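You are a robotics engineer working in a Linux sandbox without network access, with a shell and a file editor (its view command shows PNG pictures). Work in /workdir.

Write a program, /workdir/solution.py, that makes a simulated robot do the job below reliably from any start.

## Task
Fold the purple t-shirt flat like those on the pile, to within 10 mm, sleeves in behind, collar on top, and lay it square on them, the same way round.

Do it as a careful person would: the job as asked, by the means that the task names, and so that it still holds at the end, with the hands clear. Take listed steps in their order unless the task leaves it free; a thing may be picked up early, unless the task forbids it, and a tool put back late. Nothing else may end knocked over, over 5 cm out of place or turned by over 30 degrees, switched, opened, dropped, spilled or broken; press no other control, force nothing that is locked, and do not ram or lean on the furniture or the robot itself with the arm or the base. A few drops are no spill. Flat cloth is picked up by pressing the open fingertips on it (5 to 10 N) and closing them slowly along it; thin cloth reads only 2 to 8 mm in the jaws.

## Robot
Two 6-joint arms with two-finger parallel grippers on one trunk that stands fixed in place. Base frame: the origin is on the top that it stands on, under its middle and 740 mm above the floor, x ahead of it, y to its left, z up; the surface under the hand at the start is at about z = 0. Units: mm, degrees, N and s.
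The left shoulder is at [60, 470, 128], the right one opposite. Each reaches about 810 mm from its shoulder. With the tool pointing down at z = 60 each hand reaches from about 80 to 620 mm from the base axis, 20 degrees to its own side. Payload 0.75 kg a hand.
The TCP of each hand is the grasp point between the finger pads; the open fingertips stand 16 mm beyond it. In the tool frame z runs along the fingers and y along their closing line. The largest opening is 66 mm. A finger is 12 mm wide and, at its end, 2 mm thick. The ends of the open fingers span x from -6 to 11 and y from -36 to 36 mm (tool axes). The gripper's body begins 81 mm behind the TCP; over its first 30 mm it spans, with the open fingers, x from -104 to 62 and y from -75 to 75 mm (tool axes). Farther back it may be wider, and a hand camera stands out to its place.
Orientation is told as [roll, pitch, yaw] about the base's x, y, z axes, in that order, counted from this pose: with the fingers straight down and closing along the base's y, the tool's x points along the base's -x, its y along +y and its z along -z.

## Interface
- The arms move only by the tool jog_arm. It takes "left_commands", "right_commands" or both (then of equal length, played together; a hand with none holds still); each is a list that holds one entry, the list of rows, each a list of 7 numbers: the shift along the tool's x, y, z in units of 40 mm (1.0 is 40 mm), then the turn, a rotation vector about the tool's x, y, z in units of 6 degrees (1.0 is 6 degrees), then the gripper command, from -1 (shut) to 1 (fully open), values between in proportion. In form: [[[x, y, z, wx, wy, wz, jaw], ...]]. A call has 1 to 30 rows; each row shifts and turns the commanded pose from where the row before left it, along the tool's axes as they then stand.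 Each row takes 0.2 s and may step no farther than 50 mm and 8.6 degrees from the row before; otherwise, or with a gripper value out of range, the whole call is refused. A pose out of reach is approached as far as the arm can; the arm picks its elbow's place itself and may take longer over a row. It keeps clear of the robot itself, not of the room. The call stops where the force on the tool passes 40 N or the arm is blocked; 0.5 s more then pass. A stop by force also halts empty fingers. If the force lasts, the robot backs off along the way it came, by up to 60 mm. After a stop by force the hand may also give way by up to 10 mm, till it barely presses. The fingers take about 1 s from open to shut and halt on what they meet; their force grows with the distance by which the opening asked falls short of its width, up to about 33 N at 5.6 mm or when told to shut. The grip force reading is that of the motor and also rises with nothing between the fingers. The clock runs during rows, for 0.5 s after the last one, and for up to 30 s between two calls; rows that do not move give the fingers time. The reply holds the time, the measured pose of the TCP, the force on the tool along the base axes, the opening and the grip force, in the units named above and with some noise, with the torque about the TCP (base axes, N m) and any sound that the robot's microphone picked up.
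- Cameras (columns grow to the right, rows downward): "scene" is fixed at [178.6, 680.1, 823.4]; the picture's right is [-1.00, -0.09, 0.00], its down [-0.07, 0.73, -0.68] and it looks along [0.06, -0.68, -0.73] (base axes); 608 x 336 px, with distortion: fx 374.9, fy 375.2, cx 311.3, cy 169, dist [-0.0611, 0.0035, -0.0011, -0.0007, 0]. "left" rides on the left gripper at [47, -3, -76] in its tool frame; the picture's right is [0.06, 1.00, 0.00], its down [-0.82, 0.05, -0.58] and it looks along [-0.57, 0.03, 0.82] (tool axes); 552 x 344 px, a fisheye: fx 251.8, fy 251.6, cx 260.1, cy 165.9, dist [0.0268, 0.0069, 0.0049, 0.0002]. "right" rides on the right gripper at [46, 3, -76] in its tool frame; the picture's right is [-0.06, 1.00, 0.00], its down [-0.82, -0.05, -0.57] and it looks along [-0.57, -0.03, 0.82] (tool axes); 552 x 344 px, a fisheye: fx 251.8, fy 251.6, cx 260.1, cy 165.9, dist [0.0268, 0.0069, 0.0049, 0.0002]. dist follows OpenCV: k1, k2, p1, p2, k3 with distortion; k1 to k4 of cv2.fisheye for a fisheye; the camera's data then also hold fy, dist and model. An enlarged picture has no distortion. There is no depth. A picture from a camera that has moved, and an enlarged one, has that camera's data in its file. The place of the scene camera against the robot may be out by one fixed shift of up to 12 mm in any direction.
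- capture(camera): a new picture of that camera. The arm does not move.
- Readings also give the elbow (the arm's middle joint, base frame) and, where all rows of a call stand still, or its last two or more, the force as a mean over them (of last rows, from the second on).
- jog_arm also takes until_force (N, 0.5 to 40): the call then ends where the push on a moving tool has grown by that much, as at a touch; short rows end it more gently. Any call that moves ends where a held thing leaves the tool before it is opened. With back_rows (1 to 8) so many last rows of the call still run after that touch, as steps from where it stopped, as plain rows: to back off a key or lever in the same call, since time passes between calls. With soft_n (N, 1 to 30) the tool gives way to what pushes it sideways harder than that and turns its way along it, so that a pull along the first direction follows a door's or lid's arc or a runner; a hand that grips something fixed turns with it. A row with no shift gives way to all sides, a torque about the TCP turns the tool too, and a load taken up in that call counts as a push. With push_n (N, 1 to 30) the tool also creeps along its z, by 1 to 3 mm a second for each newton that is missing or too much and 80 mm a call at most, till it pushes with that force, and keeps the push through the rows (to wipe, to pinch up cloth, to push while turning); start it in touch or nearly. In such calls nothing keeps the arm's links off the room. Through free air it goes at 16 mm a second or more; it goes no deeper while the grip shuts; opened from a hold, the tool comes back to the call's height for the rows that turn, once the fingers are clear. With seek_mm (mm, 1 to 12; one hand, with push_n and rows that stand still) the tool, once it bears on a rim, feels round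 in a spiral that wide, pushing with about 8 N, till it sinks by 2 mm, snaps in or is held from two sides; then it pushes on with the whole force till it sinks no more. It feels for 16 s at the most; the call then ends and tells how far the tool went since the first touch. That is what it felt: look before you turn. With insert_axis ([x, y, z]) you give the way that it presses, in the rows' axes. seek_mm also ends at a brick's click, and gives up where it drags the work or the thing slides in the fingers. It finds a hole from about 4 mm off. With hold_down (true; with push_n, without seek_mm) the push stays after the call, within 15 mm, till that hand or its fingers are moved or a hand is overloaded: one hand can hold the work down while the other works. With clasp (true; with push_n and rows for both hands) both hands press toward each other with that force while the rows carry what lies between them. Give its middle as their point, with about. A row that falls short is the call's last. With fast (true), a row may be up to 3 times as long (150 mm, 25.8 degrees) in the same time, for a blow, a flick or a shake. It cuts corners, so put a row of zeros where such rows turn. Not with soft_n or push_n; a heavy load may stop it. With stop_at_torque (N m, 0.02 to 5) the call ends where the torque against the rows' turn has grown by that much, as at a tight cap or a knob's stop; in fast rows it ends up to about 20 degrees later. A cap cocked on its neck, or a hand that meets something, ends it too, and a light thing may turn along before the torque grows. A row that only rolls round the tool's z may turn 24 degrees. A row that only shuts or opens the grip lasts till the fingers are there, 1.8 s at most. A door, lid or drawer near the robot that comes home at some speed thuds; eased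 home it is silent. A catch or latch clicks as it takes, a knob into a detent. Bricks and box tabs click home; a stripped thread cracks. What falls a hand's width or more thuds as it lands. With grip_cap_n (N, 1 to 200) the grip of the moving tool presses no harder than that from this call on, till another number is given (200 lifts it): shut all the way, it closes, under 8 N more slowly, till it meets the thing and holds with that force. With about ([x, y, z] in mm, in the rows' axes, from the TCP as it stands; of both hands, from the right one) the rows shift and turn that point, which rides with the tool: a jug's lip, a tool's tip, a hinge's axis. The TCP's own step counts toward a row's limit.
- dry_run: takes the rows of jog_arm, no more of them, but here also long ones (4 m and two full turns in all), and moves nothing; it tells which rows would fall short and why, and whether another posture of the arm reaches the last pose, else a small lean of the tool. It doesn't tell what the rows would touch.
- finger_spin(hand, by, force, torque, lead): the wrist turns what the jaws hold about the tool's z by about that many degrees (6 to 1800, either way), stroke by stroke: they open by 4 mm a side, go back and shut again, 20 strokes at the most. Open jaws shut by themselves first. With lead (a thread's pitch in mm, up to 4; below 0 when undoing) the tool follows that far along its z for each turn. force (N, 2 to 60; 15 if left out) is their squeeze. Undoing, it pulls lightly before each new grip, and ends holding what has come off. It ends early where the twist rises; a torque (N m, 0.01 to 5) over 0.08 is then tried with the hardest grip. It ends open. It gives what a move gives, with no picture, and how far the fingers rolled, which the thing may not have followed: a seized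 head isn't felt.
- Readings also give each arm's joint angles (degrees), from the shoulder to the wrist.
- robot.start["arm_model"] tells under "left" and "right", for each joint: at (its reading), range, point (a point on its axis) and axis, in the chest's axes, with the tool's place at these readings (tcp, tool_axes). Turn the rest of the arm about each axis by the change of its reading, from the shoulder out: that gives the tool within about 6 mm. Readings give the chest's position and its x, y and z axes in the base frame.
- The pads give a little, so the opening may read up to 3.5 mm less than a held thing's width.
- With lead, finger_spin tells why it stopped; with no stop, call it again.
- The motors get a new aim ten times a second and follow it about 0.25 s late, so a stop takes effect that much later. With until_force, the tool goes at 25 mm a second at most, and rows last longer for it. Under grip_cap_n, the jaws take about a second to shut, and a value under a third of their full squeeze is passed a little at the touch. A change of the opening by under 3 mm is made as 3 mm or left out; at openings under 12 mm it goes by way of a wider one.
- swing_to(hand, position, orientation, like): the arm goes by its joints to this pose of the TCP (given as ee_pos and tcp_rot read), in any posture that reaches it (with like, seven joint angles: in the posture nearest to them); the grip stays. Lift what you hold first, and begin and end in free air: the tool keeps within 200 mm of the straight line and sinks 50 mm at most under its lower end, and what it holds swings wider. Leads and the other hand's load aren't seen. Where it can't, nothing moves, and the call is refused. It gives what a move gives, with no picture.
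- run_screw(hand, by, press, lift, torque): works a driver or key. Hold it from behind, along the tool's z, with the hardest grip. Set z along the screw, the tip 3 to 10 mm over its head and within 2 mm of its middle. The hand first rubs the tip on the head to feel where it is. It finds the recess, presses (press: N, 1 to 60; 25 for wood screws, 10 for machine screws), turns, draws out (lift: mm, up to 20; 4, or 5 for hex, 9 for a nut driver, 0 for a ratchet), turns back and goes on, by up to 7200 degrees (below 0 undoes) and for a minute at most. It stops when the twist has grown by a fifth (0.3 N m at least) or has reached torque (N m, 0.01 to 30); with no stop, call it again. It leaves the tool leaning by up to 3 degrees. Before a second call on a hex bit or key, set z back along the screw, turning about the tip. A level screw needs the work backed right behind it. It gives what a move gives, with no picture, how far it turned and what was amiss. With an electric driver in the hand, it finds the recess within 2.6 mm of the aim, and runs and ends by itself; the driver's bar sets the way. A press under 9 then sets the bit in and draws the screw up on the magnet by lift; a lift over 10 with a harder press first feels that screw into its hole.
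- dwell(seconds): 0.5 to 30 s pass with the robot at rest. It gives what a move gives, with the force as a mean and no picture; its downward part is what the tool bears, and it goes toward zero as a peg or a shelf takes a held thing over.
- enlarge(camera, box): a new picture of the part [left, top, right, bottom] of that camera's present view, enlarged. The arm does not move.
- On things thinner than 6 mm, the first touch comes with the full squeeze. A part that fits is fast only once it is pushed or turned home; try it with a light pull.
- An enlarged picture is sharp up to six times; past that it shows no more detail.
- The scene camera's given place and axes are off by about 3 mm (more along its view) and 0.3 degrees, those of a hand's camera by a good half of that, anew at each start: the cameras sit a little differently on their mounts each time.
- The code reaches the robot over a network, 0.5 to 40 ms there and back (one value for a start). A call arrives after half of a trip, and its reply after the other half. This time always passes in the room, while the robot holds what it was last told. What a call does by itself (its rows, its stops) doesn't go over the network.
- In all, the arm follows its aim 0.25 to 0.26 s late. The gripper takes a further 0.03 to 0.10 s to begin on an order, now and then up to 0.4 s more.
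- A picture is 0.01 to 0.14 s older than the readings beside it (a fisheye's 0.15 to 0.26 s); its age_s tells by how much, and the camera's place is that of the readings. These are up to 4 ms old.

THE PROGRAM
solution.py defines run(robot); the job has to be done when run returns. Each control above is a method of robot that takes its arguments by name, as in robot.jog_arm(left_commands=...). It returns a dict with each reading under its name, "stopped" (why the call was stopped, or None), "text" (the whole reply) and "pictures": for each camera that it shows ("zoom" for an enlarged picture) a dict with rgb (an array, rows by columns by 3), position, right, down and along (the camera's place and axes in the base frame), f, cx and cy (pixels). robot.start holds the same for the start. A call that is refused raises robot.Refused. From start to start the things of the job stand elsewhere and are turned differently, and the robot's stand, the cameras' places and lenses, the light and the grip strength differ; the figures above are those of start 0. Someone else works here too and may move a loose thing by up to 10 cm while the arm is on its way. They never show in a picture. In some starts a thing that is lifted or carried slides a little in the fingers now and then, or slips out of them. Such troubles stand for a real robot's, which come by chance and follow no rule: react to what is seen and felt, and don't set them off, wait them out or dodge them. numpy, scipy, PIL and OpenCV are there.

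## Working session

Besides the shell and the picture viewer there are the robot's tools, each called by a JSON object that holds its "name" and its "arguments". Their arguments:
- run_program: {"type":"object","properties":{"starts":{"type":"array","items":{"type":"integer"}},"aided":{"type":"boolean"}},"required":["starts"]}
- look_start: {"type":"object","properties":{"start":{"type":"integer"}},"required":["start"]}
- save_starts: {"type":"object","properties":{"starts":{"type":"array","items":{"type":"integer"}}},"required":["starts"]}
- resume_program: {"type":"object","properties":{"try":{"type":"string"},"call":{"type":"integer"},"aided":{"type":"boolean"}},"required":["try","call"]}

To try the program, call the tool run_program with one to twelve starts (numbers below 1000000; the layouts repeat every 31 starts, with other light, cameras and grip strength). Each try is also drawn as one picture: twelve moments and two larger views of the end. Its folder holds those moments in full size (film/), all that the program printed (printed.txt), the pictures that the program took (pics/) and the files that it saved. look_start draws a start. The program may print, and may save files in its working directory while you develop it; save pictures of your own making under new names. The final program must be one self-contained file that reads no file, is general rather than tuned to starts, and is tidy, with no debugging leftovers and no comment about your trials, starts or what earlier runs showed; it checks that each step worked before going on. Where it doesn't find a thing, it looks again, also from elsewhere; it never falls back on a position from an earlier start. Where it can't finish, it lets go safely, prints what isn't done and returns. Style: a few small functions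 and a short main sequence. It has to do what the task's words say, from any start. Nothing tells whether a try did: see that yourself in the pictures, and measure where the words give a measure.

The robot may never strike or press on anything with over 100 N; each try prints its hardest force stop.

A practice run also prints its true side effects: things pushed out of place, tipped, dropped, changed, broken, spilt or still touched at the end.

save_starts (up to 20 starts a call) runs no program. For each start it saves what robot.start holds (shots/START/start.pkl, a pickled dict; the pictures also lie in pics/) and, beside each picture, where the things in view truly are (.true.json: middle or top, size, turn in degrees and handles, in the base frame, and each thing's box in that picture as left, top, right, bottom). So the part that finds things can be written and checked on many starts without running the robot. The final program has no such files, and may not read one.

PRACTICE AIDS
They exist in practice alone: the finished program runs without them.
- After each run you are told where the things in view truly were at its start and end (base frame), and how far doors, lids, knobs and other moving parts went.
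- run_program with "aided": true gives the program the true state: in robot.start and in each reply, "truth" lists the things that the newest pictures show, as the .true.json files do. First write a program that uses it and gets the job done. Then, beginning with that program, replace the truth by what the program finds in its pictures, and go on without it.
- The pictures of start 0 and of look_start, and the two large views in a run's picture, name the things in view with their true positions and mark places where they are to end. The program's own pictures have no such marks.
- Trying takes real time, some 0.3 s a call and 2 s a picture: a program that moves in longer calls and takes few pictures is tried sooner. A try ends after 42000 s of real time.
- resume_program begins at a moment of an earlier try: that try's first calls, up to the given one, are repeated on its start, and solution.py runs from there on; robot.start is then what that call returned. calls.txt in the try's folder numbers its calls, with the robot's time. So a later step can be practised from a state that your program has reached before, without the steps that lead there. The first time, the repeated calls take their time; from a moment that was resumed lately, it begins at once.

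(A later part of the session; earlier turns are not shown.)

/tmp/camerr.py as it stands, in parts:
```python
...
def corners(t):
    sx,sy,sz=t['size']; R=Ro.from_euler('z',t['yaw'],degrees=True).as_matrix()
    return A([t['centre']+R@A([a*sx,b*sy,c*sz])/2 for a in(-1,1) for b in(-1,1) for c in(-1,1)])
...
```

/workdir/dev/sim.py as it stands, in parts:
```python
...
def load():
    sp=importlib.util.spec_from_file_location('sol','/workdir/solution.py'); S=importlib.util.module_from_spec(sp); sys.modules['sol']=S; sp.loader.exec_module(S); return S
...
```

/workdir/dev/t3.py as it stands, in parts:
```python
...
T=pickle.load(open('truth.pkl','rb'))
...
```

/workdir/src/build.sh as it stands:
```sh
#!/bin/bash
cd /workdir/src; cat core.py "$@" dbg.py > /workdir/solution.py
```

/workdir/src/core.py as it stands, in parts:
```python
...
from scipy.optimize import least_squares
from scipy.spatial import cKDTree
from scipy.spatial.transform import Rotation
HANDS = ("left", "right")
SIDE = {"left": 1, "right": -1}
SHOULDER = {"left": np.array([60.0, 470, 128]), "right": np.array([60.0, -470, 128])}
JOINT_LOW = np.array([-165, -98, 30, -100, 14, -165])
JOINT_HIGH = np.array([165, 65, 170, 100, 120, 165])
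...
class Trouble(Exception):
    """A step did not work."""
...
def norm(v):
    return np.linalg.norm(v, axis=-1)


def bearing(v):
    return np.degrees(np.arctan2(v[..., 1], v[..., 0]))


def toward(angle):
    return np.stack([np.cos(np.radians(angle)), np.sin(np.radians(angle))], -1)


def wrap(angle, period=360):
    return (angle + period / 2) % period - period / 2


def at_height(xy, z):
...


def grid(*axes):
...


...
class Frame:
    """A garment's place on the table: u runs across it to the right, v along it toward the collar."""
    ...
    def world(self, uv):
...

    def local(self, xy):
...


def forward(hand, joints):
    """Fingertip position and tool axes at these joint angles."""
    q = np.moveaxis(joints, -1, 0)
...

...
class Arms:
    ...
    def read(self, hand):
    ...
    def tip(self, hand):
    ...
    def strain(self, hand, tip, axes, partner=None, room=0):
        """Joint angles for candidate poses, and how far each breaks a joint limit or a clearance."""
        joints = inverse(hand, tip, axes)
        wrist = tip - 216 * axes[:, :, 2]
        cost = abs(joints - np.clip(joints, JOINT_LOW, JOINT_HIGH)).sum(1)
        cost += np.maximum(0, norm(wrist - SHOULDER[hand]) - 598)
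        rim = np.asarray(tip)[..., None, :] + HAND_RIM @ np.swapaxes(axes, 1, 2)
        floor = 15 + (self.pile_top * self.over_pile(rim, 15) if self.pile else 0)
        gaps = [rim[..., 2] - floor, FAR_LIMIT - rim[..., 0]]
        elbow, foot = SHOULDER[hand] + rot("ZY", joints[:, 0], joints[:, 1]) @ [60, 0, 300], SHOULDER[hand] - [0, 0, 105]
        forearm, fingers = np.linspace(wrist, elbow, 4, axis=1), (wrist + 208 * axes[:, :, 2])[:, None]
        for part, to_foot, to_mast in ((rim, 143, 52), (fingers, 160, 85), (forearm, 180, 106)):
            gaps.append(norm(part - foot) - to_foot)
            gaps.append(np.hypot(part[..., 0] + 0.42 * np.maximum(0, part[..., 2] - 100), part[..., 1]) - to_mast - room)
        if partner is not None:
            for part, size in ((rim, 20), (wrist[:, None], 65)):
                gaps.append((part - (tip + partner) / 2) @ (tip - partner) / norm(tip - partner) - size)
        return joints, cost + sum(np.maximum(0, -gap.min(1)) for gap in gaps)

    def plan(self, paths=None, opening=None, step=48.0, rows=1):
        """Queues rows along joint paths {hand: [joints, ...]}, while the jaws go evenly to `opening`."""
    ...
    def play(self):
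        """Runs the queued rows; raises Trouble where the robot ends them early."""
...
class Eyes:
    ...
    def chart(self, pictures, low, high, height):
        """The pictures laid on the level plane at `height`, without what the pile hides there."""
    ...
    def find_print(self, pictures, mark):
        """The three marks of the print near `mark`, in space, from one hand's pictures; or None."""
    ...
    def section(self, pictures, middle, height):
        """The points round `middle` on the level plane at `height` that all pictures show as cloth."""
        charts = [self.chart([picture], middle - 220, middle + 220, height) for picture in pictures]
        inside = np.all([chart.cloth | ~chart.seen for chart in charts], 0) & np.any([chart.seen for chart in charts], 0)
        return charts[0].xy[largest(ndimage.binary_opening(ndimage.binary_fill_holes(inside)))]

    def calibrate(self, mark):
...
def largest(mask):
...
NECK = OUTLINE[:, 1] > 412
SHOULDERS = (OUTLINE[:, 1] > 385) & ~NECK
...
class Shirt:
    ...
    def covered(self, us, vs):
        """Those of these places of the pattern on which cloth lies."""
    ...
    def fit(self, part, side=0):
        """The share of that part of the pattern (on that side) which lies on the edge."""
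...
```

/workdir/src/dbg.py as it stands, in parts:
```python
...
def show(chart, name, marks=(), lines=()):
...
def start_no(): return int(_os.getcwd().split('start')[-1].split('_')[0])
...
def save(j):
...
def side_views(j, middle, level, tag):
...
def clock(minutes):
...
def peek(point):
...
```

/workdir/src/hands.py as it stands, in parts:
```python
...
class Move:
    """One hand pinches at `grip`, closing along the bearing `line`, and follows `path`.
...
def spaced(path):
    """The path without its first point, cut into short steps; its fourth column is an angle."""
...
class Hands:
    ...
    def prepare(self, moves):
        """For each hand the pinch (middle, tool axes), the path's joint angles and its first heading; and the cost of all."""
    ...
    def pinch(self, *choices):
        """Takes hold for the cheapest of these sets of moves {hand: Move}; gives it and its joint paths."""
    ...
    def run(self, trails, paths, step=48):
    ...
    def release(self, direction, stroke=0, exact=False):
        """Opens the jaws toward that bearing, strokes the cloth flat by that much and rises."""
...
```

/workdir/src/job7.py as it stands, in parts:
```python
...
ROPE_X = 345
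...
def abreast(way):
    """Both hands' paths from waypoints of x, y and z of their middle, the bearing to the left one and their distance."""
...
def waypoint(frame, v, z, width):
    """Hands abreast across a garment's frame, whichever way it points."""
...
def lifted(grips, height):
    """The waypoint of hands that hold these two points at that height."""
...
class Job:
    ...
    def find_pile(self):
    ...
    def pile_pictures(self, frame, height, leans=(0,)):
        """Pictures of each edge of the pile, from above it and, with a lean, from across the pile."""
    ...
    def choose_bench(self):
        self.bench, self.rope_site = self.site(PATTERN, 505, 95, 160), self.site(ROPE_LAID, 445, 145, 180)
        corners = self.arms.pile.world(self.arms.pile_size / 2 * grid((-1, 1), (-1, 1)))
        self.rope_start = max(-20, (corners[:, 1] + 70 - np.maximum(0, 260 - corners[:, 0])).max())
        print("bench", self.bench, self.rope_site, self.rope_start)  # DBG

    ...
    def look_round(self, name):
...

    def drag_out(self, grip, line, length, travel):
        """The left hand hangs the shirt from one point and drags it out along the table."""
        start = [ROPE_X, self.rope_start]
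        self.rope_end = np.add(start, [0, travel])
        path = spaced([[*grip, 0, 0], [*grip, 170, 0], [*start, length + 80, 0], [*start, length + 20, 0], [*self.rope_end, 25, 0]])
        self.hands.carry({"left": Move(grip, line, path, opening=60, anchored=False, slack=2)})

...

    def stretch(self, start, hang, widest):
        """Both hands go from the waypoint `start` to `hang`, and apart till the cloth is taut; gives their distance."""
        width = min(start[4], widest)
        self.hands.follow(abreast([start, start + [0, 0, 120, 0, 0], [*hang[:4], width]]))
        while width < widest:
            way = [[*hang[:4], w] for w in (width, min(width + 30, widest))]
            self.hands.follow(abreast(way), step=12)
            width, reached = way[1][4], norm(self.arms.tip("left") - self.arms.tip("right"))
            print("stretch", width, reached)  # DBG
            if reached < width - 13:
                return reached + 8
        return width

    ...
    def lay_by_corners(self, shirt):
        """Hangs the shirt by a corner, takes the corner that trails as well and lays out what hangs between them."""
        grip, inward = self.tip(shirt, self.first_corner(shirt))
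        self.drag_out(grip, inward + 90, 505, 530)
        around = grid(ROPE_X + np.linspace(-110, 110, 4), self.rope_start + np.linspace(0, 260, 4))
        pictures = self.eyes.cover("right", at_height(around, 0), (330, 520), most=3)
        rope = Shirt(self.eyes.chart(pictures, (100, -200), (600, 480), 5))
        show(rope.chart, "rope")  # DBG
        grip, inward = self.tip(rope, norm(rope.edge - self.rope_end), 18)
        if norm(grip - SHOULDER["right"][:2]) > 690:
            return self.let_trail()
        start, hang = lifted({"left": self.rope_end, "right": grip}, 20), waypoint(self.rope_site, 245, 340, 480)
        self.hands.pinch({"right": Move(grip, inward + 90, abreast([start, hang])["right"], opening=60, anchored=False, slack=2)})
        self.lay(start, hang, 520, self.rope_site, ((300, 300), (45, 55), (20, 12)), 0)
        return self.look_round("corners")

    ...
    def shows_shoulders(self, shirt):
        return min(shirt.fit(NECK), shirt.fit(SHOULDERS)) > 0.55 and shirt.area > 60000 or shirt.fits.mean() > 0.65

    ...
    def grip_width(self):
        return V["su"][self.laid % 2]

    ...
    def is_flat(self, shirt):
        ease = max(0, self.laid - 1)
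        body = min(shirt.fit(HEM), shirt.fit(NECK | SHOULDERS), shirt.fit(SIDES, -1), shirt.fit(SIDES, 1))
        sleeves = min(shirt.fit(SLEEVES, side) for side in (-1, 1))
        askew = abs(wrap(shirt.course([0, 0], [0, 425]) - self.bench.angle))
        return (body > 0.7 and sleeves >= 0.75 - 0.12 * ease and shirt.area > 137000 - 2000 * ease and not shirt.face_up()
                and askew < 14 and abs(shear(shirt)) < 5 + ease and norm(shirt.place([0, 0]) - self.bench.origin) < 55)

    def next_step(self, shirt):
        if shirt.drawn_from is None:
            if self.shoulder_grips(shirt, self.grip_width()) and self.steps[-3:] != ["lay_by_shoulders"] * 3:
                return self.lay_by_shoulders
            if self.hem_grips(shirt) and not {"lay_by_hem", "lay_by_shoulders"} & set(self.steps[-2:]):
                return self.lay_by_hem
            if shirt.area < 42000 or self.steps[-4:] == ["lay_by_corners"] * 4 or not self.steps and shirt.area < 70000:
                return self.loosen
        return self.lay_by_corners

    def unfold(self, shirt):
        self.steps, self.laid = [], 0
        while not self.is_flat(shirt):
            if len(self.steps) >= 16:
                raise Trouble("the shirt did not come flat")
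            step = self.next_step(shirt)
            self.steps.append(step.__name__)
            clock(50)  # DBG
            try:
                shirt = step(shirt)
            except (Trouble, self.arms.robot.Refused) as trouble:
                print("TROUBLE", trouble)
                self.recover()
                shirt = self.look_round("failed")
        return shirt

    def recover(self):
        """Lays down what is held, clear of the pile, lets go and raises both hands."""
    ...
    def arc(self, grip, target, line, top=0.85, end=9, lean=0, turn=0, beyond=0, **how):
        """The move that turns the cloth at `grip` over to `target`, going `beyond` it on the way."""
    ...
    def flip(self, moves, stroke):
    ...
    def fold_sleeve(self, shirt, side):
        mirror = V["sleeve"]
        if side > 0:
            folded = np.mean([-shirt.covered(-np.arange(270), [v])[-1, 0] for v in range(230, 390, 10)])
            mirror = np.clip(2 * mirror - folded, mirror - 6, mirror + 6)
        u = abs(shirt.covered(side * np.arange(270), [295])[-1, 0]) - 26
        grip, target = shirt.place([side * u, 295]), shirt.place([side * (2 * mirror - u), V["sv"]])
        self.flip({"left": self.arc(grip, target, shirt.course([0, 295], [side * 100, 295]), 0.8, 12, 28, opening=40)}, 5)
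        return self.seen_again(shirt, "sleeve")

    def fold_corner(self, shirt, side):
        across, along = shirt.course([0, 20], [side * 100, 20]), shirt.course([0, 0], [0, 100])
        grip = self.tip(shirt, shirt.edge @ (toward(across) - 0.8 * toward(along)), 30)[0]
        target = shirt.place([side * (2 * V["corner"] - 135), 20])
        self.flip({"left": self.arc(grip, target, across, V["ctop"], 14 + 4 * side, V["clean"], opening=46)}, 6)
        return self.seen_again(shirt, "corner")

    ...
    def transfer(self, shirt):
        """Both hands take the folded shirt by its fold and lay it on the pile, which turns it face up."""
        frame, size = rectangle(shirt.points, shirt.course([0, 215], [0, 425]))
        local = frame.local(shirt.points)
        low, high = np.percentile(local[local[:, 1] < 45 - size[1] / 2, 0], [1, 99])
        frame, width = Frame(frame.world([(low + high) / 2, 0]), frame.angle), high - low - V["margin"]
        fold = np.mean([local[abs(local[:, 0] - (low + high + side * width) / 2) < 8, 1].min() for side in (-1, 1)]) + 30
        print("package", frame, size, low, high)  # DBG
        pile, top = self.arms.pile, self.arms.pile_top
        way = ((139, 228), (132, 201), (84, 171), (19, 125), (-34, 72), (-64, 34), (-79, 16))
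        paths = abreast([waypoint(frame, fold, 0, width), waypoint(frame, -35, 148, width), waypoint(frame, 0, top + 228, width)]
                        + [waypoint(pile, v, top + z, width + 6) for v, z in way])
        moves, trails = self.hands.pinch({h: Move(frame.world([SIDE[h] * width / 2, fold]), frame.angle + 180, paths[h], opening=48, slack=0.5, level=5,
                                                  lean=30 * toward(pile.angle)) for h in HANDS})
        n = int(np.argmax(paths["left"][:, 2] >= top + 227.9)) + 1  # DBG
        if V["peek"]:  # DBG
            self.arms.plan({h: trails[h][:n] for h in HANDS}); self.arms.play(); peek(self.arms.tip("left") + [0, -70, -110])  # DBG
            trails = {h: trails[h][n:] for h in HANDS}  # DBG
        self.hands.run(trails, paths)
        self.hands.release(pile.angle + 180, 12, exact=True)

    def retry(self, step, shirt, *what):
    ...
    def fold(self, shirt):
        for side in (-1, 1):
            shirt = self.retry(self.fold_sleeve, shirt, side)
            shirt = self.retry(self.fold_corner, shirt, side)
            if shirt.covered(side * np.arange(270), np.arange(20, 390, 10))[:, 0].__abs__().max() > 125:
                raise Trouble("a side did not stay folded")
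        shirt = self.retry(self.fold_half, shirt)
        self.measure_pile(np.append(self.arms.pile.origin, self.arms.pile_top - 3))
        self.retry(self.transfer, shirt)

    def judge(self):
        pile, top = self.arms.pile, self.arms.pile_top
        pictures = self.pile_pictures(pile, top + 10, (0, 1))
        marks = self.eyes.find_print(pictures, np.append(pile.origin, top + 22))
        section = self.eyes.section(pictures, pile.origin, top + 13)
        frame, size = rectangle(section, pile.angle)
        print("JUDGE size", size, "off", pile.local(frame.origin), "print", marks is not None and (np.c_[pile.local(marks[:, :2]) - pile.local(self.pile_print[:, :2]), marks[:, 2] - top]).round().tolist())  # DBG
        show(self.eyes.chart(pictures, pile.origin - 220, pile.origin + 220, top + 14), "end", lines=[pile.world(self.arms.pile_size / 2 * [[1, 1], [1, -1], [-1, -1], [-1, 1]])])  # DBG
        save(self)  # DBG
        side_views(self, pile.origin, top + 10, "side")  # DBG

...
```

```bash
cd /workdir/src; cp core.py core7.py; cp hands.py hands7.py; cp job7.py job8.py; python - <<'E'
import re
def sub(path, pairs):
    s=open(path).read()
    for a,b in pairs:
        assert s.count(a)==1,(a,s.count(a))
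        s=s.replace(a,b)
    open(path,'w').write(s)
sub('core.py',[
("JOINT_LOW = np.array([-165, -98, 30, -100, 14, -165])","JOINT_LOW = np.array([-165, -98, 22, -100, 14, -165])"),
("norm(wrist - SHOULDER[hand]) - 598)","norm(wrist - SHOULDER[hand]) - 603)"),
('''        inside = np.all([chart.cloth | ~chart.seen for chart in charts], 0) & np.any([chart.seen for chart in charts], 0)
        return charts[0].xy[largest(ndimage.binary_opening(ndimage.binary_fill_holes(inside)))]
''','''        inside = np.all([chart.cloth | ~chart.seen for chart in charts], 0) & (sum(chart.seen for chart in charts) > 1)
        inside = ndimage.binary_opening(inside)
        return charts[0].xy[inside & largest(ndimage.binary_dilation(inside, iterations=12))]
'''),
])
s=open('job8.py').read()
a=s.index("    def drag_out"); b=s.index("    def stretch")
s=s[:a]+'''    def drag_out(self, grip, line, length, travel, height):
        """The left hand hangs the shirt from one point and lowers it sideways, so that it trails on the table."""
        start = [ROPE_X, self.rope_start]
        self.rope_end = np.add(start, [0, travel])
        path = spaced([[*grip, 0, 0], [*grip, 170, 0], [*start, length + 80, 0], [*start, length + 20, 0], [*self.rope_end, height, 0]])
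        self.hands.carry({"left": Move(grip, line, path, opening=60, anchored=False, slack=2)})

    def loosen(self, shirt):
        """Draws the heap out, so that a corner trails behind."""
        self.drag_out(*self.tip(shirt, shirt.edge @ toward(70 + 50 * self.steps.count("loosen")), 35), 400, 510, 25)
        return self.let_trail()

    def let_trail(self):
        self.hands.release(90)
        shirt = self.look_round("loosen")
        shirt.drawn_from = self.rope_end
        return shirt

'''+s[b:]
a=s.index("    def judge")
s=s[:a]+'''    def inspect(self):
        """The errors of the shirt on the pile by name, each as a share of what is allowed."""
        pile, top = self.arms.pile, self.arms.pile_top
        pictures = self.pile_pictures(pile, top + 10, (0, 1))
        foot, body = (pile.local(self.eyes.section(pictures, pile.origin, top + z)) for z in (2, 13))
        marks = self.eyes.find_print(pictures, np.append(pile.origin, top + 22))
        show(self.eyes.chart(pictures, pile.origin - 220, pile.origin + 220, top + 14), "end", lines=[pile.world(self.arms.pile_size / 2 * [[1, 1], [1, -1], [-1, -1], [-1, 1]])])  # DBG
        save(self)  # DBG
        if marks is None or len(body) < 4000:
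            print("JUDGE no print", len(body))  # DBG
            return {"front": np.inf}
        size, middle = np.ptp(foot, axis=0) + 1, (foot.min(0) + foot.max(0)) / 2
        shift = pile.local(marks[:, :2]) - pile.local(self.pile_print[:, :2])
        fill = ConvexHull(body).volume / np.prod(np.ptp(body, axis=0))
        print("JUDGE size", size, "off", middle, "fill %.3f" % fill, "print", np.c_[shift, marks[:, 2] - top].round().tolist())  # DBG
        return {"width": abs(size[0] - self.arms.pile_size[0]) / 7, "length": abs(size[1] - self.arms.pile_size[1]) / 7,
                "place": abs(middle).max() / 8, "squareness": (1 - fill) / 0.11, "height": (marks[:, 2].mean() - top) / 35,
                "collar": abs(shift[0, 0] - middle[0]) / 20, "turn": abs(shift[1, 1] - shift[2, 1]) / 12}

    def take_back(self):
        """The right hand takes the shirt off the pile and puts it on the table."""
        pile, top, start = self.arms.pile, self.arms.pile_top, [ROPE_X - 25, self.rope_start + 40]
        for place in ([0, 50], [0, -50], [40, 0], [-40, 0]):
            grip = pile.world(place)
            path = spaced([[*grip, top, 0], [*grip, 420, 0], [*start, 420, 0], [start[0], 150, 60, 0]])
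            try:
                self.hands.carry({"right": Move(grip, pile.angle, path, opening=60, anchored=False, slack=2, level=top + 2)})
                return self.hands.release(90)
            except Missed as trouble:
                print("TROUBLE", trouble)
                self.recover()
        raise Trouble("the shirt could not be taken off the pile")

    def find_shirt(self):
        """The shirt on the table; it is fetched from the pile if the table shows too little of it."""
        for _ in range(3):
            try:
                shirt = self.look_round("heap")
                if shirt.area > 18000:
                    return shirt
            except Trouble as trouble:
                print("TROUBLE", trouble)
            self.take_back()
        raise Trouble("the shirt was not found")


def shear(shirt):
    return wrap(shirt.course([0, 0], [0, 425]) - shirt.course([-100, 220], [100, 220]) - 90)


V = {}
STARTS = [0, 1, 3, 12, 20, 27, 11, 14, 24, 26, 2, 21]


def job(robot):
    k = STARTS.index(start_no()) if start_no() in STARTS else 0
    j = Job(robot)
    j.find_pile()
    j.choose_bench()
    for attempt in range(5):
        n = k + attempt
        V.update(order="ABC"[n % 3], sv=[290, 262, 295][n % 3], corner=[68, 68, 68][n % 3], hem=422, margin=50)
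        print(V)
        clock(72)
        try:
            j.fold(j.unfold(j.find_shirt()))
            print("ERRORS", {k: round(float(v), 2) for k, v in j.inspect().items()})
            side_views(j, j.arms.pile.origin, j.arms.pile_top + 10, "side")
            clock(72)
            j.take_back()
        except (Trouble, robot.Refused) as trouble:
            print("TROUBLE 3", trouble)
            j.recover()
'''
open('job8.py','w').write(s)
sub('core.py',[("from scipy.spatial import cKDTree","from scipy.spatial import ConvexHull, cKDTree")])
sub('job8.py',[
("self.drag_out(grip, inward + 90, 505, 530)","self.drag_out(grip, inward + 90, 505, 425, 125)"),
("SHOULDER[\"right\"][:2]) > 690:","SHOULDER[\"right\"][:2]) > 700:"),
('lifted({"left": self.rope_end, "right": grip}, 20)','lifted({"left": self.rope_end, "right": grip}, 50)'),
("(corners[:, 1] + 70 - np.maximum","(corners[:, 1] + 45 - np.maximum"),
("return min(shirt.fit(NECK), shirt.fit(SHOULDERS)) > 0.55 and shirt.area > 60000 or","return shirt.fit(NECK) > 0.45 and shirt.fit(SHOULDERS) > 0.55 and shirt.area > 60000 or"),
('        return V["su"][self.laid % 2]','        return (165, 135, 105)[self.laid % 3]'),
("sleeves >= 0.75 - 0.12 * ease and shirt.area > 137000 - 2000 * ease","sleeves >= 0.75 - 0.38 * ease and shirt.area > 137000 - 2000 * ease"),
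('''            if shirt.area < 42000 or self.steps[-4:] == ["lay_by_corners"] * 4 or not self.steps and shirt.area < 70000:
''','''            stuck = self.steps[-4:] == ["lay_by_corners"] * 4 and not self.shows_shoulders(shirt)
            if stuck or shirt.area < (42000 if self.steps else 70000):
'''),
("len(self.steps) >= 16:","len(self.steps) >= 24:"),
("clock(50)  # DBG","clock(85)  # DBG"),
('''                self.recover()
                shirt = self.look_round("failed")''','''                self.recover()
                shirt = self.find_shirt()'''),
('''        mirror = V["sleeve"]
        if side > 0:
            folded = np.mean([-shirt.covered(-np.arange(270), [v])[-1, 0] for v in range(230, 390, 10)])
            mirror = np.clip(2 * mirror - folded, mirror - 6, mirror + 6)
''','''        mirror = 85 if V["order"] == "C" else 90
        if side > 0:
            folded = np.mean([-shirt.covered(-np.arange(270), [v])[-1, 0] for v in range(230, 390, 10)])
            mirror = np.clip(mirror + 76 - folded, mirror - 9, mirror + 5)
'''),
('''        target = shirt.place([side * (2 * V["corner"] - 135), 20])
        self.flip({"left": self.arc(grip, target, across, V["ctop"], 14 + 4 * side, V["clean"], opening=46)}, 6)
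''','''        u = (grip - shirt.place([0, 20])) @ toward(across)
        target = shirt.place([side * (2 * V["corner"] - u), 42 if V["order"] == "C" else 20])
        self.flip({"left": self.arc(grip, target, across, 1, 14 + 4 * side, 28, opening=46)}, 6)
'''),
('''        paths = abreast([waypoint(frame, fold, 0, width), waypoint(frame, -35, 148, width), waypoint(frame, 0, top + 228, width)]
                        + [waypoint(pile, v, top + z, width + 6) for v, z in way])
''','''        starts = grid([-width / 2], range(60, 140))
        far = starts[norm(at_height(pile.world(starts), top + 215) - SHOULDER["left"]) < 803, 1].max(initial=60)
        paths = abreast([waypoint(frame, fold, 0, width), waypoint(frame, -35, 148, width), waypoint(frame, 0, top + 228, width)]
                        + [waypoint(pile, min(v, far), top + z, width + 6) for v, z in way])
'''),
('''        moves, trails = self.hands.pinch({h: Move(frame.world([SIDE[h] * width / 2, fold]), frame.angle + 180, paths[h], opening=48, slack=0.5, level=5,
                                                  lean=30 * toward(pile.angle)) for h in HANDS})
        n = int(np.argmax(paths["left"][:, 2] >= top + 227.9)) + 1  # DBG
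        if V["peek"]:  # DBG
            self.arms.plan({h: trails[h][:n] for h in HANDS}); self.arms.play(); peek(self.arms.tip("left") + [0, -70, -110])  # DBG
            trails = {h: trails[h][n:] for h in HANDS}  # DBG
        self.hands.run(trails, paths)
''','''        self.hands.carry({h: Move(frame.world([SIDE[h] * width / 2, fold]), frame.angle + 180, paths[h], opening=48, slack=0.5,
                                  level=5, lean=30 * toward(pile.angle)) for h in HANDS})
'''),
('''            shirt = self.retry(self.fold_sleeve, shirt, side)
            shirt = self.retry(self.fold_corner, shirt, side)
''','''            for step in (self.fold_sleeve, self.fold_corner)[::-1 if V["order"] == "C" else 1]:
                shirt = self.retry(step, shirt, side)
'''),
])
E
./build.sh hands.py job8.py; cd ../dev; cat > t6.py <<'E'
import sys,pickle,numpy as np,sim,io,contextlib
S=sim.load(); T=pickle.load(open('/workdir/dev/truth.pkl','rb')); S.V.update(margin=50)
class R: start=pickle.load(open('/workdir/shots/0/start.pkl','rb'))
class Stop(Exception): pass
for n in map(int,sys.argv[1:]) if len(sys.argv)>1 else range(31):
    P=[t for t in T[n] if 'folded' in t['name']]; p=max(P,key=lambda t:t['centre'][2])
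    if p['centre'][1]>0: continue
    j=S.Job(R); j.arms.pile,j.arms.pile_size,j.arms.pile_top=S.Frame(np.array(p['centre'][:2]),p['yaw']+90),np.array([189,229.]),62
    with contextlib.redirect_stdout(io.StringIO()): j.choose_bench()
    class Sh:
        points=j.bench.world(S.grid(range(-86,87,2),range(218,430,2)))
        course=lambda s,a,b:j.bench.angle
    def carry(moves):
        plans,cost=j.hands.prepare(moves); o=''
        for h in S.HANDS:
            q=np.array(plans[h][2]); tip,ax=S.forward(h,q); st=np.array([j.arms.strain(h,t,a[None])[1][0] for t,a in zip(tip,ax)]); tilt=np.degrees(np.arccos(-ax[:,2,2]))
            o+=f" | {h[0]} strain {st.max():.0f}@{st.argmax()}/{len(q)} tilt max {tilt.max():.0f} end {tilt[-1]:.0f}>{S.wrap(S.bearing(ax[-1,:,2])-j.arms.pile.angle):.0f} jump {abs(np.diff(q,axis=0)).max():.0f} q2 {q[:,2].min():.0f}"
        print(n,j.bench.origin,round(j.rope_start),'cost',round(cost),o,file=sys.stderr); raise Stop
    j.hands.carry=carry
    try:
        with contextlib.redirect_stdout(io.StringIO()): j.transfer(Sh())
    except Stop: pass
E
time python t6.py
```

```text
0 [505.  95.] -20 cost 119  | l strain 0@11/20 tilt max 43 end 40>-140 jump 17 q2 49 | r strain 0@0/20 tilt max 43 end 33>91 jump 22 q2 42
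1 [505.  95.] -20 cost 122  | l strain 0@0/22 tilt max 82 end 40>-86 jump 25 q2 36 | r strain 0@0/22 tilt max 43 end 36>121 jump 18 q2 42
2 [505. 130.] 20 cost 96  | l strain 0@0/21 tilt max 45 end 16>-91 jump 19 q2 40 | r strain 0@0/21 tilt max 51 end 36>62 jump 14 q2 41
3 [505.  95.] -20 cost 109  | l strain 0@0/22 tilt max 87 end 29>-24 jump 34 q2 23 | r strain 0@0/22 tilt max 43 end 43>54 jump 23 q2 42
4 [505. 150.] 30 cost 98  | l strain 0@0/21 tilt max 47 end 25>-73 jump 20 q2 44 | r strain 0@0/21 tilt max 57 end 36>62 jump 21 q2 44
6 [505.  95.] -20 cost 351  | l strain 0@0/22 tilt max 79 end 29>-41 jump 23 q2 31 | r strain 6@21/22 tilt max 80 end 18>42 jump 18 q2 43
7 [505.  95.] -20 cost 102  | l strain 0@0/21 tilt max 58 end 16>-75 jump 20 q2 43 | r strain 0@0/21 tilt max 47 end 33>91 jump 24 q2 42
8 [505.  95.] -20 cost 103  | l strain 0@0/21 tilt max 69 end 18>-45 jump 21 q2 40 | r strain 0@0/21 tilt max 43 end 40>55 jump 28 q2 42
9 [505.  95.] -20 cost 114  | l strain 0@12/20 tilt max 49 end 47>-137 jump 34 q2 44 | r strain 0@0/20 tilt max 43 end 36>101 jump 21 q2 42
10 [505.  95.] -20 cost 178  | l strain 0@0/22 tilt max 84 end 40>-28 jump 36 q2 23 | r strain 0@7/22 tilt max 72 end 24>25 jump 19 q2 43
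11 [505.  95.] -20 cost 423  | l strain 8@18/20 tilt max 51 end 29>-144 jump 42 q2 44 | r strain 0@0/20 tilt max 43 end 40>55 jump 21 q2 42
12 [505.  95.] -20 cost 118  | l strain 0@0/21 tilt max 66 end 56>-113 jump 25 q2 48 | r strain 0@0/21 tilt max 43 end 33>81 jump 23 q2 42
13 [505.  95.] -20 cost 107  | l strain 0@0/22 tilt max 82 end 34>-21 jump 25 q2 29 | r strain 0@0/22 tilt max 43 end 34>69 jump 23 q2 42
14 [505.  95.] -20 cost 125  | l strain 0@0/20 tilt max 58 end 54>-142 jump 25 q2 64 | r strain 0@0/20 tilt max 51 end 51>137 jump 30 q2 42
15 [505.  95.] -20 cost 116  | l strain 0@0/21 tilt max 64 end 25>-103 jump 24 q2 41 | r strain 0@0/21 tilt max 43 end 25>113 jump 41 q2 42
16 [505.  95.] -12 cost 113  | l strain 0@0/20 tilt max 49 end 47>-140 jump 20 q2 63 | r strain 0@0/20 tilt max 43 end 33>85 jump 21 q2 42
17 [505. 185.] 33 cost 108  | l strain 0@0/21 tilt max 40 end 18>-48 jump 19 q2 42 | r strain 0@0/21 tilt max 66 end 47>46 jump 19 q2 41
18 [505.  95.] -20 cost 134  | l strain 0@0/22 tilt max 76 end 29>-23 jump 22 q2 40 | r strain 0@0/22 tilt max 47 end 24>33 jump 17 q2 43
19 [505.  95.] -15 cost 98  | l strain 0@0/21 tilt max 51 end 24>-92 jump 17 q2 42 | r strain 0@0/21 tilt max 43 end 36>61 jump 16 q2 42
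20 [505.  95.] -4 cost 111  | l strain 0@17/20 tilt max 36 end 36>-125 jump 16 q2 42 | r strain 0@0/20 tilt max 43 end 33>68 jump 21 q2 42
21 [505.  95.] -20 cost 124  | l strain 0@0/20 tilt max 61 end 18>-121 jump 56 q2 41 | r strain 0@0/20 tilt max 43 end 33>72 jump 27 q2 42
23 [505. 125.] 8 cost 102  | l strain 0@16/20 tilt max 47 end 16>-86 jump 19 q2 42 | r strain 0@0/20 tilt max 51 end 36>67 jump 19 q2 40
24 [505.  95.] -20 cost 214  | l strain 0@20/21 tilt max 58 end 40>-124 jump 20 q2 44 | r strain 0@19/21 tilt max 74 end 25>21 jump 21 q2 43
25 [505.  95.] -20 cost 112  | l strain 0@13/22 tilt max 87 end 29>-26 jump 34 q2 22 | r strain 0@0/22 tilt max 43 end 43>52 jump 29 q2 42
26 [505.  95.] -20 cost 104  | l strain 0@0/21 tilt max 64 end 29>-37 jump 26 q2 41 | r strain 0@0/21 tilt max 43 end 34>64 jump 22 q2 42
27 [505.  95.] -20 cost 124  | l strain 0@0/21 tilt max 49 end 49>-117 jump 27 q2 41 | r strain 0@20/21 tilt max 43 end 36>99 jump 21 q2 42
28 [505.  95.] -20 cost 225  | l strain 0@11/21 tilt max 54 end 54>-162 jump 20 q2 44 | r strain 4@19/21 tilt max 79 end 16>81 jump 32 q2 43
30 [505.  95.] -20 cost 220  | l strain 0@0/20 tilt max 40 end 32>-104 jump 22 q2 42 | r strain 3@19/20 tilt max 47 end 47>135 jump 32 q2 42

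real	0m28.043s
user	0m25.944s
sys	0m2.231s
```

```bash
cd /workdir/dev; (FLAT=1 timeout 500 python sim.py 3 & timeout 500 python sim.py 0; wait); for s in 3 0; do grep -vE "^#|snap|^lag" /tmp/m_start$s/log.txt | cut -c1-170 | tail -22; echo; done
```

```text
{'left': array([0., 0., 0., 0., 0., 0.]), 'right': array([0., 0., 0., 0., 0., 0.])}
{'left': array([ 0. ,  0. ,  0. ,  1.1, -1.8, -3.7]), 'right': array([ 0. ,  0. ,  0. , -3.9,  2.5,  3.3])}
    j.take_back()
    ~~~~~~~~~~~^^
  File "/workdir/solution.py", line 1115, in take_back
    return self.hands.release(90)
           ~~~~~~~~~~~~~~~~~~^^^^
  File "/workdir/solution.py", line 695, in release
    self.rise(hands)
    ~~~~~~~~~^^^^^^^
  File "/workdir/solution.py", line 700, in rise
    self.arms.play()
    ~~~~~~~~~~~~~~^^
  File "/workdir/solution.py", line 190, in play
    self.reply = self.robot.jog_arm(**{hand + "_commands": [self.rows(hand, states)] for hand in moving})
                 ~~~~~~~~~~~~~~~~~~^^^^^^^^^^^^^^^^^^^^^^^^^^^^^^^^^^^^^^^^^^^^^^^^^^^^^^^^^^^^^^^^^^^^^^
  File "/workdir/solution.py", line 1174, in call
    t = _time.time(); r = getattr(s.robot, name)(**k); s.n += 1
                          ~~~~~~~~~~~~~~~~~~~~~~^^^^^
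  File "/workdir/dev/sim.py", line 37, in jog_arm
    if 'take_back' in L: raise TimeoutError('done')
                         ^^^^^^^^^^^^^^^^^^^^^^^^^^
TimeoutError: done
END Sat Jan  2 06:35:20 2027

    j.take_back()
    ~~~~~~~~~~~^^
  File "/workdir/solution.py", line 1115, in take_back
    return self.hands.release(90)
           ~~~~~~~~~~~~~~~~~~^^^^
  File "/workdir/solution.py", line 695, in release
    self.rise(hands)
    ~~~~~~~~~^^^^^^^
  File "/workdir/solution.py", line 700, in rise
    self.arms.play()
    ~~~~~~~~~~~~~~^^
  File "/workdir/solution.py", line 190, in play
    self.reply = self.robot.jog_arm(**{hand + "_commands": [self.rows(hand, states)] for hand in moving})
                 ~~~~~~~~~~~~~~~~~~^^^^^^^^^^^^^^^^^^^^^^^^^^^^^^^^^^^^^^^^^^^^^^^^^^^^^^^^^^^^^^^^^^^^^^
  File "/workdir/solution.py", line 1174, in call
    t = _time.time(); r = getattr(s.robot, name)(**k); s.n += 1
                          ~~~~~~~~~~~~~~~~~~~~~~^^^^^
  File "/workdir/dev/sim.py", line 37, in jog_arm
    if 'take_back' in L: raise TimeoutError('done')
                         ^^^^^^^^^^^^^^^^^^^^^^^^^^
TimeoutError: done
END Sat Jan  2 06:35:24 2027
```

```bash
for s in 3 0; do grep -E "TROUBLE|JUDGE|ERRORS|unreach|^==|^package" /tmp/m_start$s/log.txt | cut -c1-150; echo; done
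```

```text
== chart 01_pile after call 59 {'centre': [233.0, 113.0, 30.0], 'top_z': 78.0, 'own_corners': [[197.0, 119.0, 2.0], [197.0, 177.0, 2.0], [184.0, 138.0
== chart 02_heap after call 66 {'centre': [233.0, 113.0, 30.0], 'top_z': 78.0, 'own_corners': [[197.0, 119.0, 2.0], [197.0, 177.0, 2.0], [184.0, 138.0
== chart 03_corner after call 77 {'centre': [233.0, 113.0, 30.0], 'top_z': 78.0, 'own_corners': [[197.0, 119.0, 2.0], [197.0, 177.0, 2.0], [184.0, 138
== chart 04_sleeve after call 88 {'centre': [233.0, 113.0, 30.0], 'top_z': 78.0, 'own_corners': [[197.0, 119.0, 2.0], [197.0, 177.0, 2.0], [184.0, 138
== chart 05_corner after call 99 {'centre': [233.0, 113.0, 30.0], 'top_z': 78.0, 'own_corners': [[197.0, 119.0, 2.0], [197.0, 177.0, 2.0], [184.0, 138
== chart 06_sleeve after call 110 {'centre': [233.0, 113.0, 30.0], 'top_z': 78.0, 'own_corners': [[197.0, 119.0, 2.0], [197.0, 177.0, 2.0], [184.0, 13
== chart 07_half after call 122 {'centre': [233.0, 113.0, 30.0], 'top_z': 78.0, 'own_corners': [[197.0, 119.0, 2.0], [197.0, 177.0, 2.0], [184.0, 138.
== chart 08_pile after call 132 {'centre': [233.0, 113.0, 30.0], 'top_z': 78.0, 'own_corners': [[197.0, 119.0, 2.0], [197.0, 177.0, 2.0], [184.0, 138.
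package Frame(origin=array([204.6, 215.2]), angle=np.float64(160.45987450133072)) [184.3 224.3] -89.26228140018519 90.47183918706398
== chart 09_end after call 158 {'centre': [233.0, 113.0, 30.0], 'top_z': 78.0, 'own_corners': [[197.0, 119.0, 2.0], [197.0, 177.0, 2.0], [184.0, 138.0
JUDGE size [183.  219.7] off [-0.5 -4.7] fill 0.996 print [[0.0, 0.0, -3.0], [0.0, 0.0, -3.0], [0.0, -0.0, -4.0]]
ERRORS {'width': 2.5, 'length': 3.08, 'place': 0.58, 'squareness': 0.03, 'height': -0.1, 'collar': 0.04, 'turn': 0.01}

== chart 01_pile after call 59 {'centre': [145.0, 159.0, 30.0], 'top_z': 78.0, 'own_corners': [[108.0, 162.0, 2.0], [103.0, 220.0, 2.0], [94.0, 180.0,
== chart 02_heap after call 66 {'centre': [145.0, 159.0, 30.0], 'top_z': 78.0, 'own_corners': [[108.0, 162.0, 2.0], [103.0, 220.0, 2.0], [94.0, 180.0,
== chart 03_loosen after call 80 {'centre': [145.0, 159.0, 30.0], 'top_z': 78.0, 'own_corners': [[108.0, 162.0, 2.0], [103.0, 220.0, 2.0], [94.0, 180.
== chart 04_rope after call 90 {'centre': [145.0, 159.0, 30.0], 'top_z': 78.0, 'own_corners': [[108.0, 162.0, 2.0], [103.0, 220.0, 2.0], [94.0, 180.0,
== chart 05_corners after call 115 {'centre': [145.0, 159.0, 30.0], 'top_z': 78.0, 'own_corners': [[108.0, 162.0, 2.0], [103.0, 220.0, 2.0], [94.0, 18
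== chart 06_shoulders after call 133 {'centre': [145.0, 159.0, 30.0], 'top_z': 78.0, 'own_corners': [[108.0, 162.0, 2.0], [103.0, 220.0, 2.0], [94.0, 
== chart 07_smooth after call 144 {'centre': [145.0, 159.0, 30.0], 'top_z': 78.0, 'own_corners': [[108.0, 162.0, 2.0], [103.0, 220.0, 2.0], [94.0, 180
== chart 08_sleeve after call 157 {'centre': [145.0, 159.0, 30.0], 'top_z': 78.0, 'own_corners': [[108.0, 162.0, 2.0], [103.0, 220.0, 2.0], [94.0, 180
== chart 09_corner after call 170 {'centre': [145.0, 159.0, 30.0], 'top_z': 78.0, 'own_corners': [[108.0, 162.0, 2.0], [103.0, 220.0, 2.0], [94.0, 180
== chart 10_sleeve after call 183 {'centre': [145.0, 159.0, 30.0], 'top_z': 78.0, 'own_corners': [[108.0, 162.0, 2.0], [103.0, 220.0, 2.0], [94.0, 180
== chart 11_corner after call 196 {'centre': [145.0, 159.0, 30.0], 'top_z': 78.0, 'own_corners': [[108.0, 162.0, 2.0], [103.0, 220.0, 2.0], [94.0, 180
== chart 12_half after call 207 {'centre': [145.0, 159.0, 30.0], 'top_z': 78.0, 'own_corners': [[108.0, 162.0, 2.0], [103.0, 220.0, 2.0], [94.0, 180.0
== chart 13_pile after call 215 {'centre': [145.0, 159.0, 30.0], 'top_z': 78.0, 'own_corners': [[108.0, 162.0, 2.0], [103.0, 220.0, 2.0], [94.0, 180.0
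package Frame(origin=array([203.7, 213.2]), angle=np.float64(160.9537660288772)) [183.9 224. ] -89.95962025916901 89.66642135284823
== chart 14_end after call 241 {'centre': [145.0, 159.0, 30.0], 'top_z': 78.0, 'own_corners': [[108.0, 162.0, 2.0], [103.0, 220.0, 2.0], [94.0, 180.0,
JUDGE size [182.3 221.7] off [ 0.2 -5.1] fill 0.997 print [[0.0, 0.0, -3.0], [-0.0, 0.0, -3.0], [-0.0, 0.0, -3.0]]
ERRORS {'width': 2.41, 'length': 3.0, 'place': 0.64, 'squareness': 0.03, 'height': -0.08, 'collar': 0.01, 'turn': 0.0}
```

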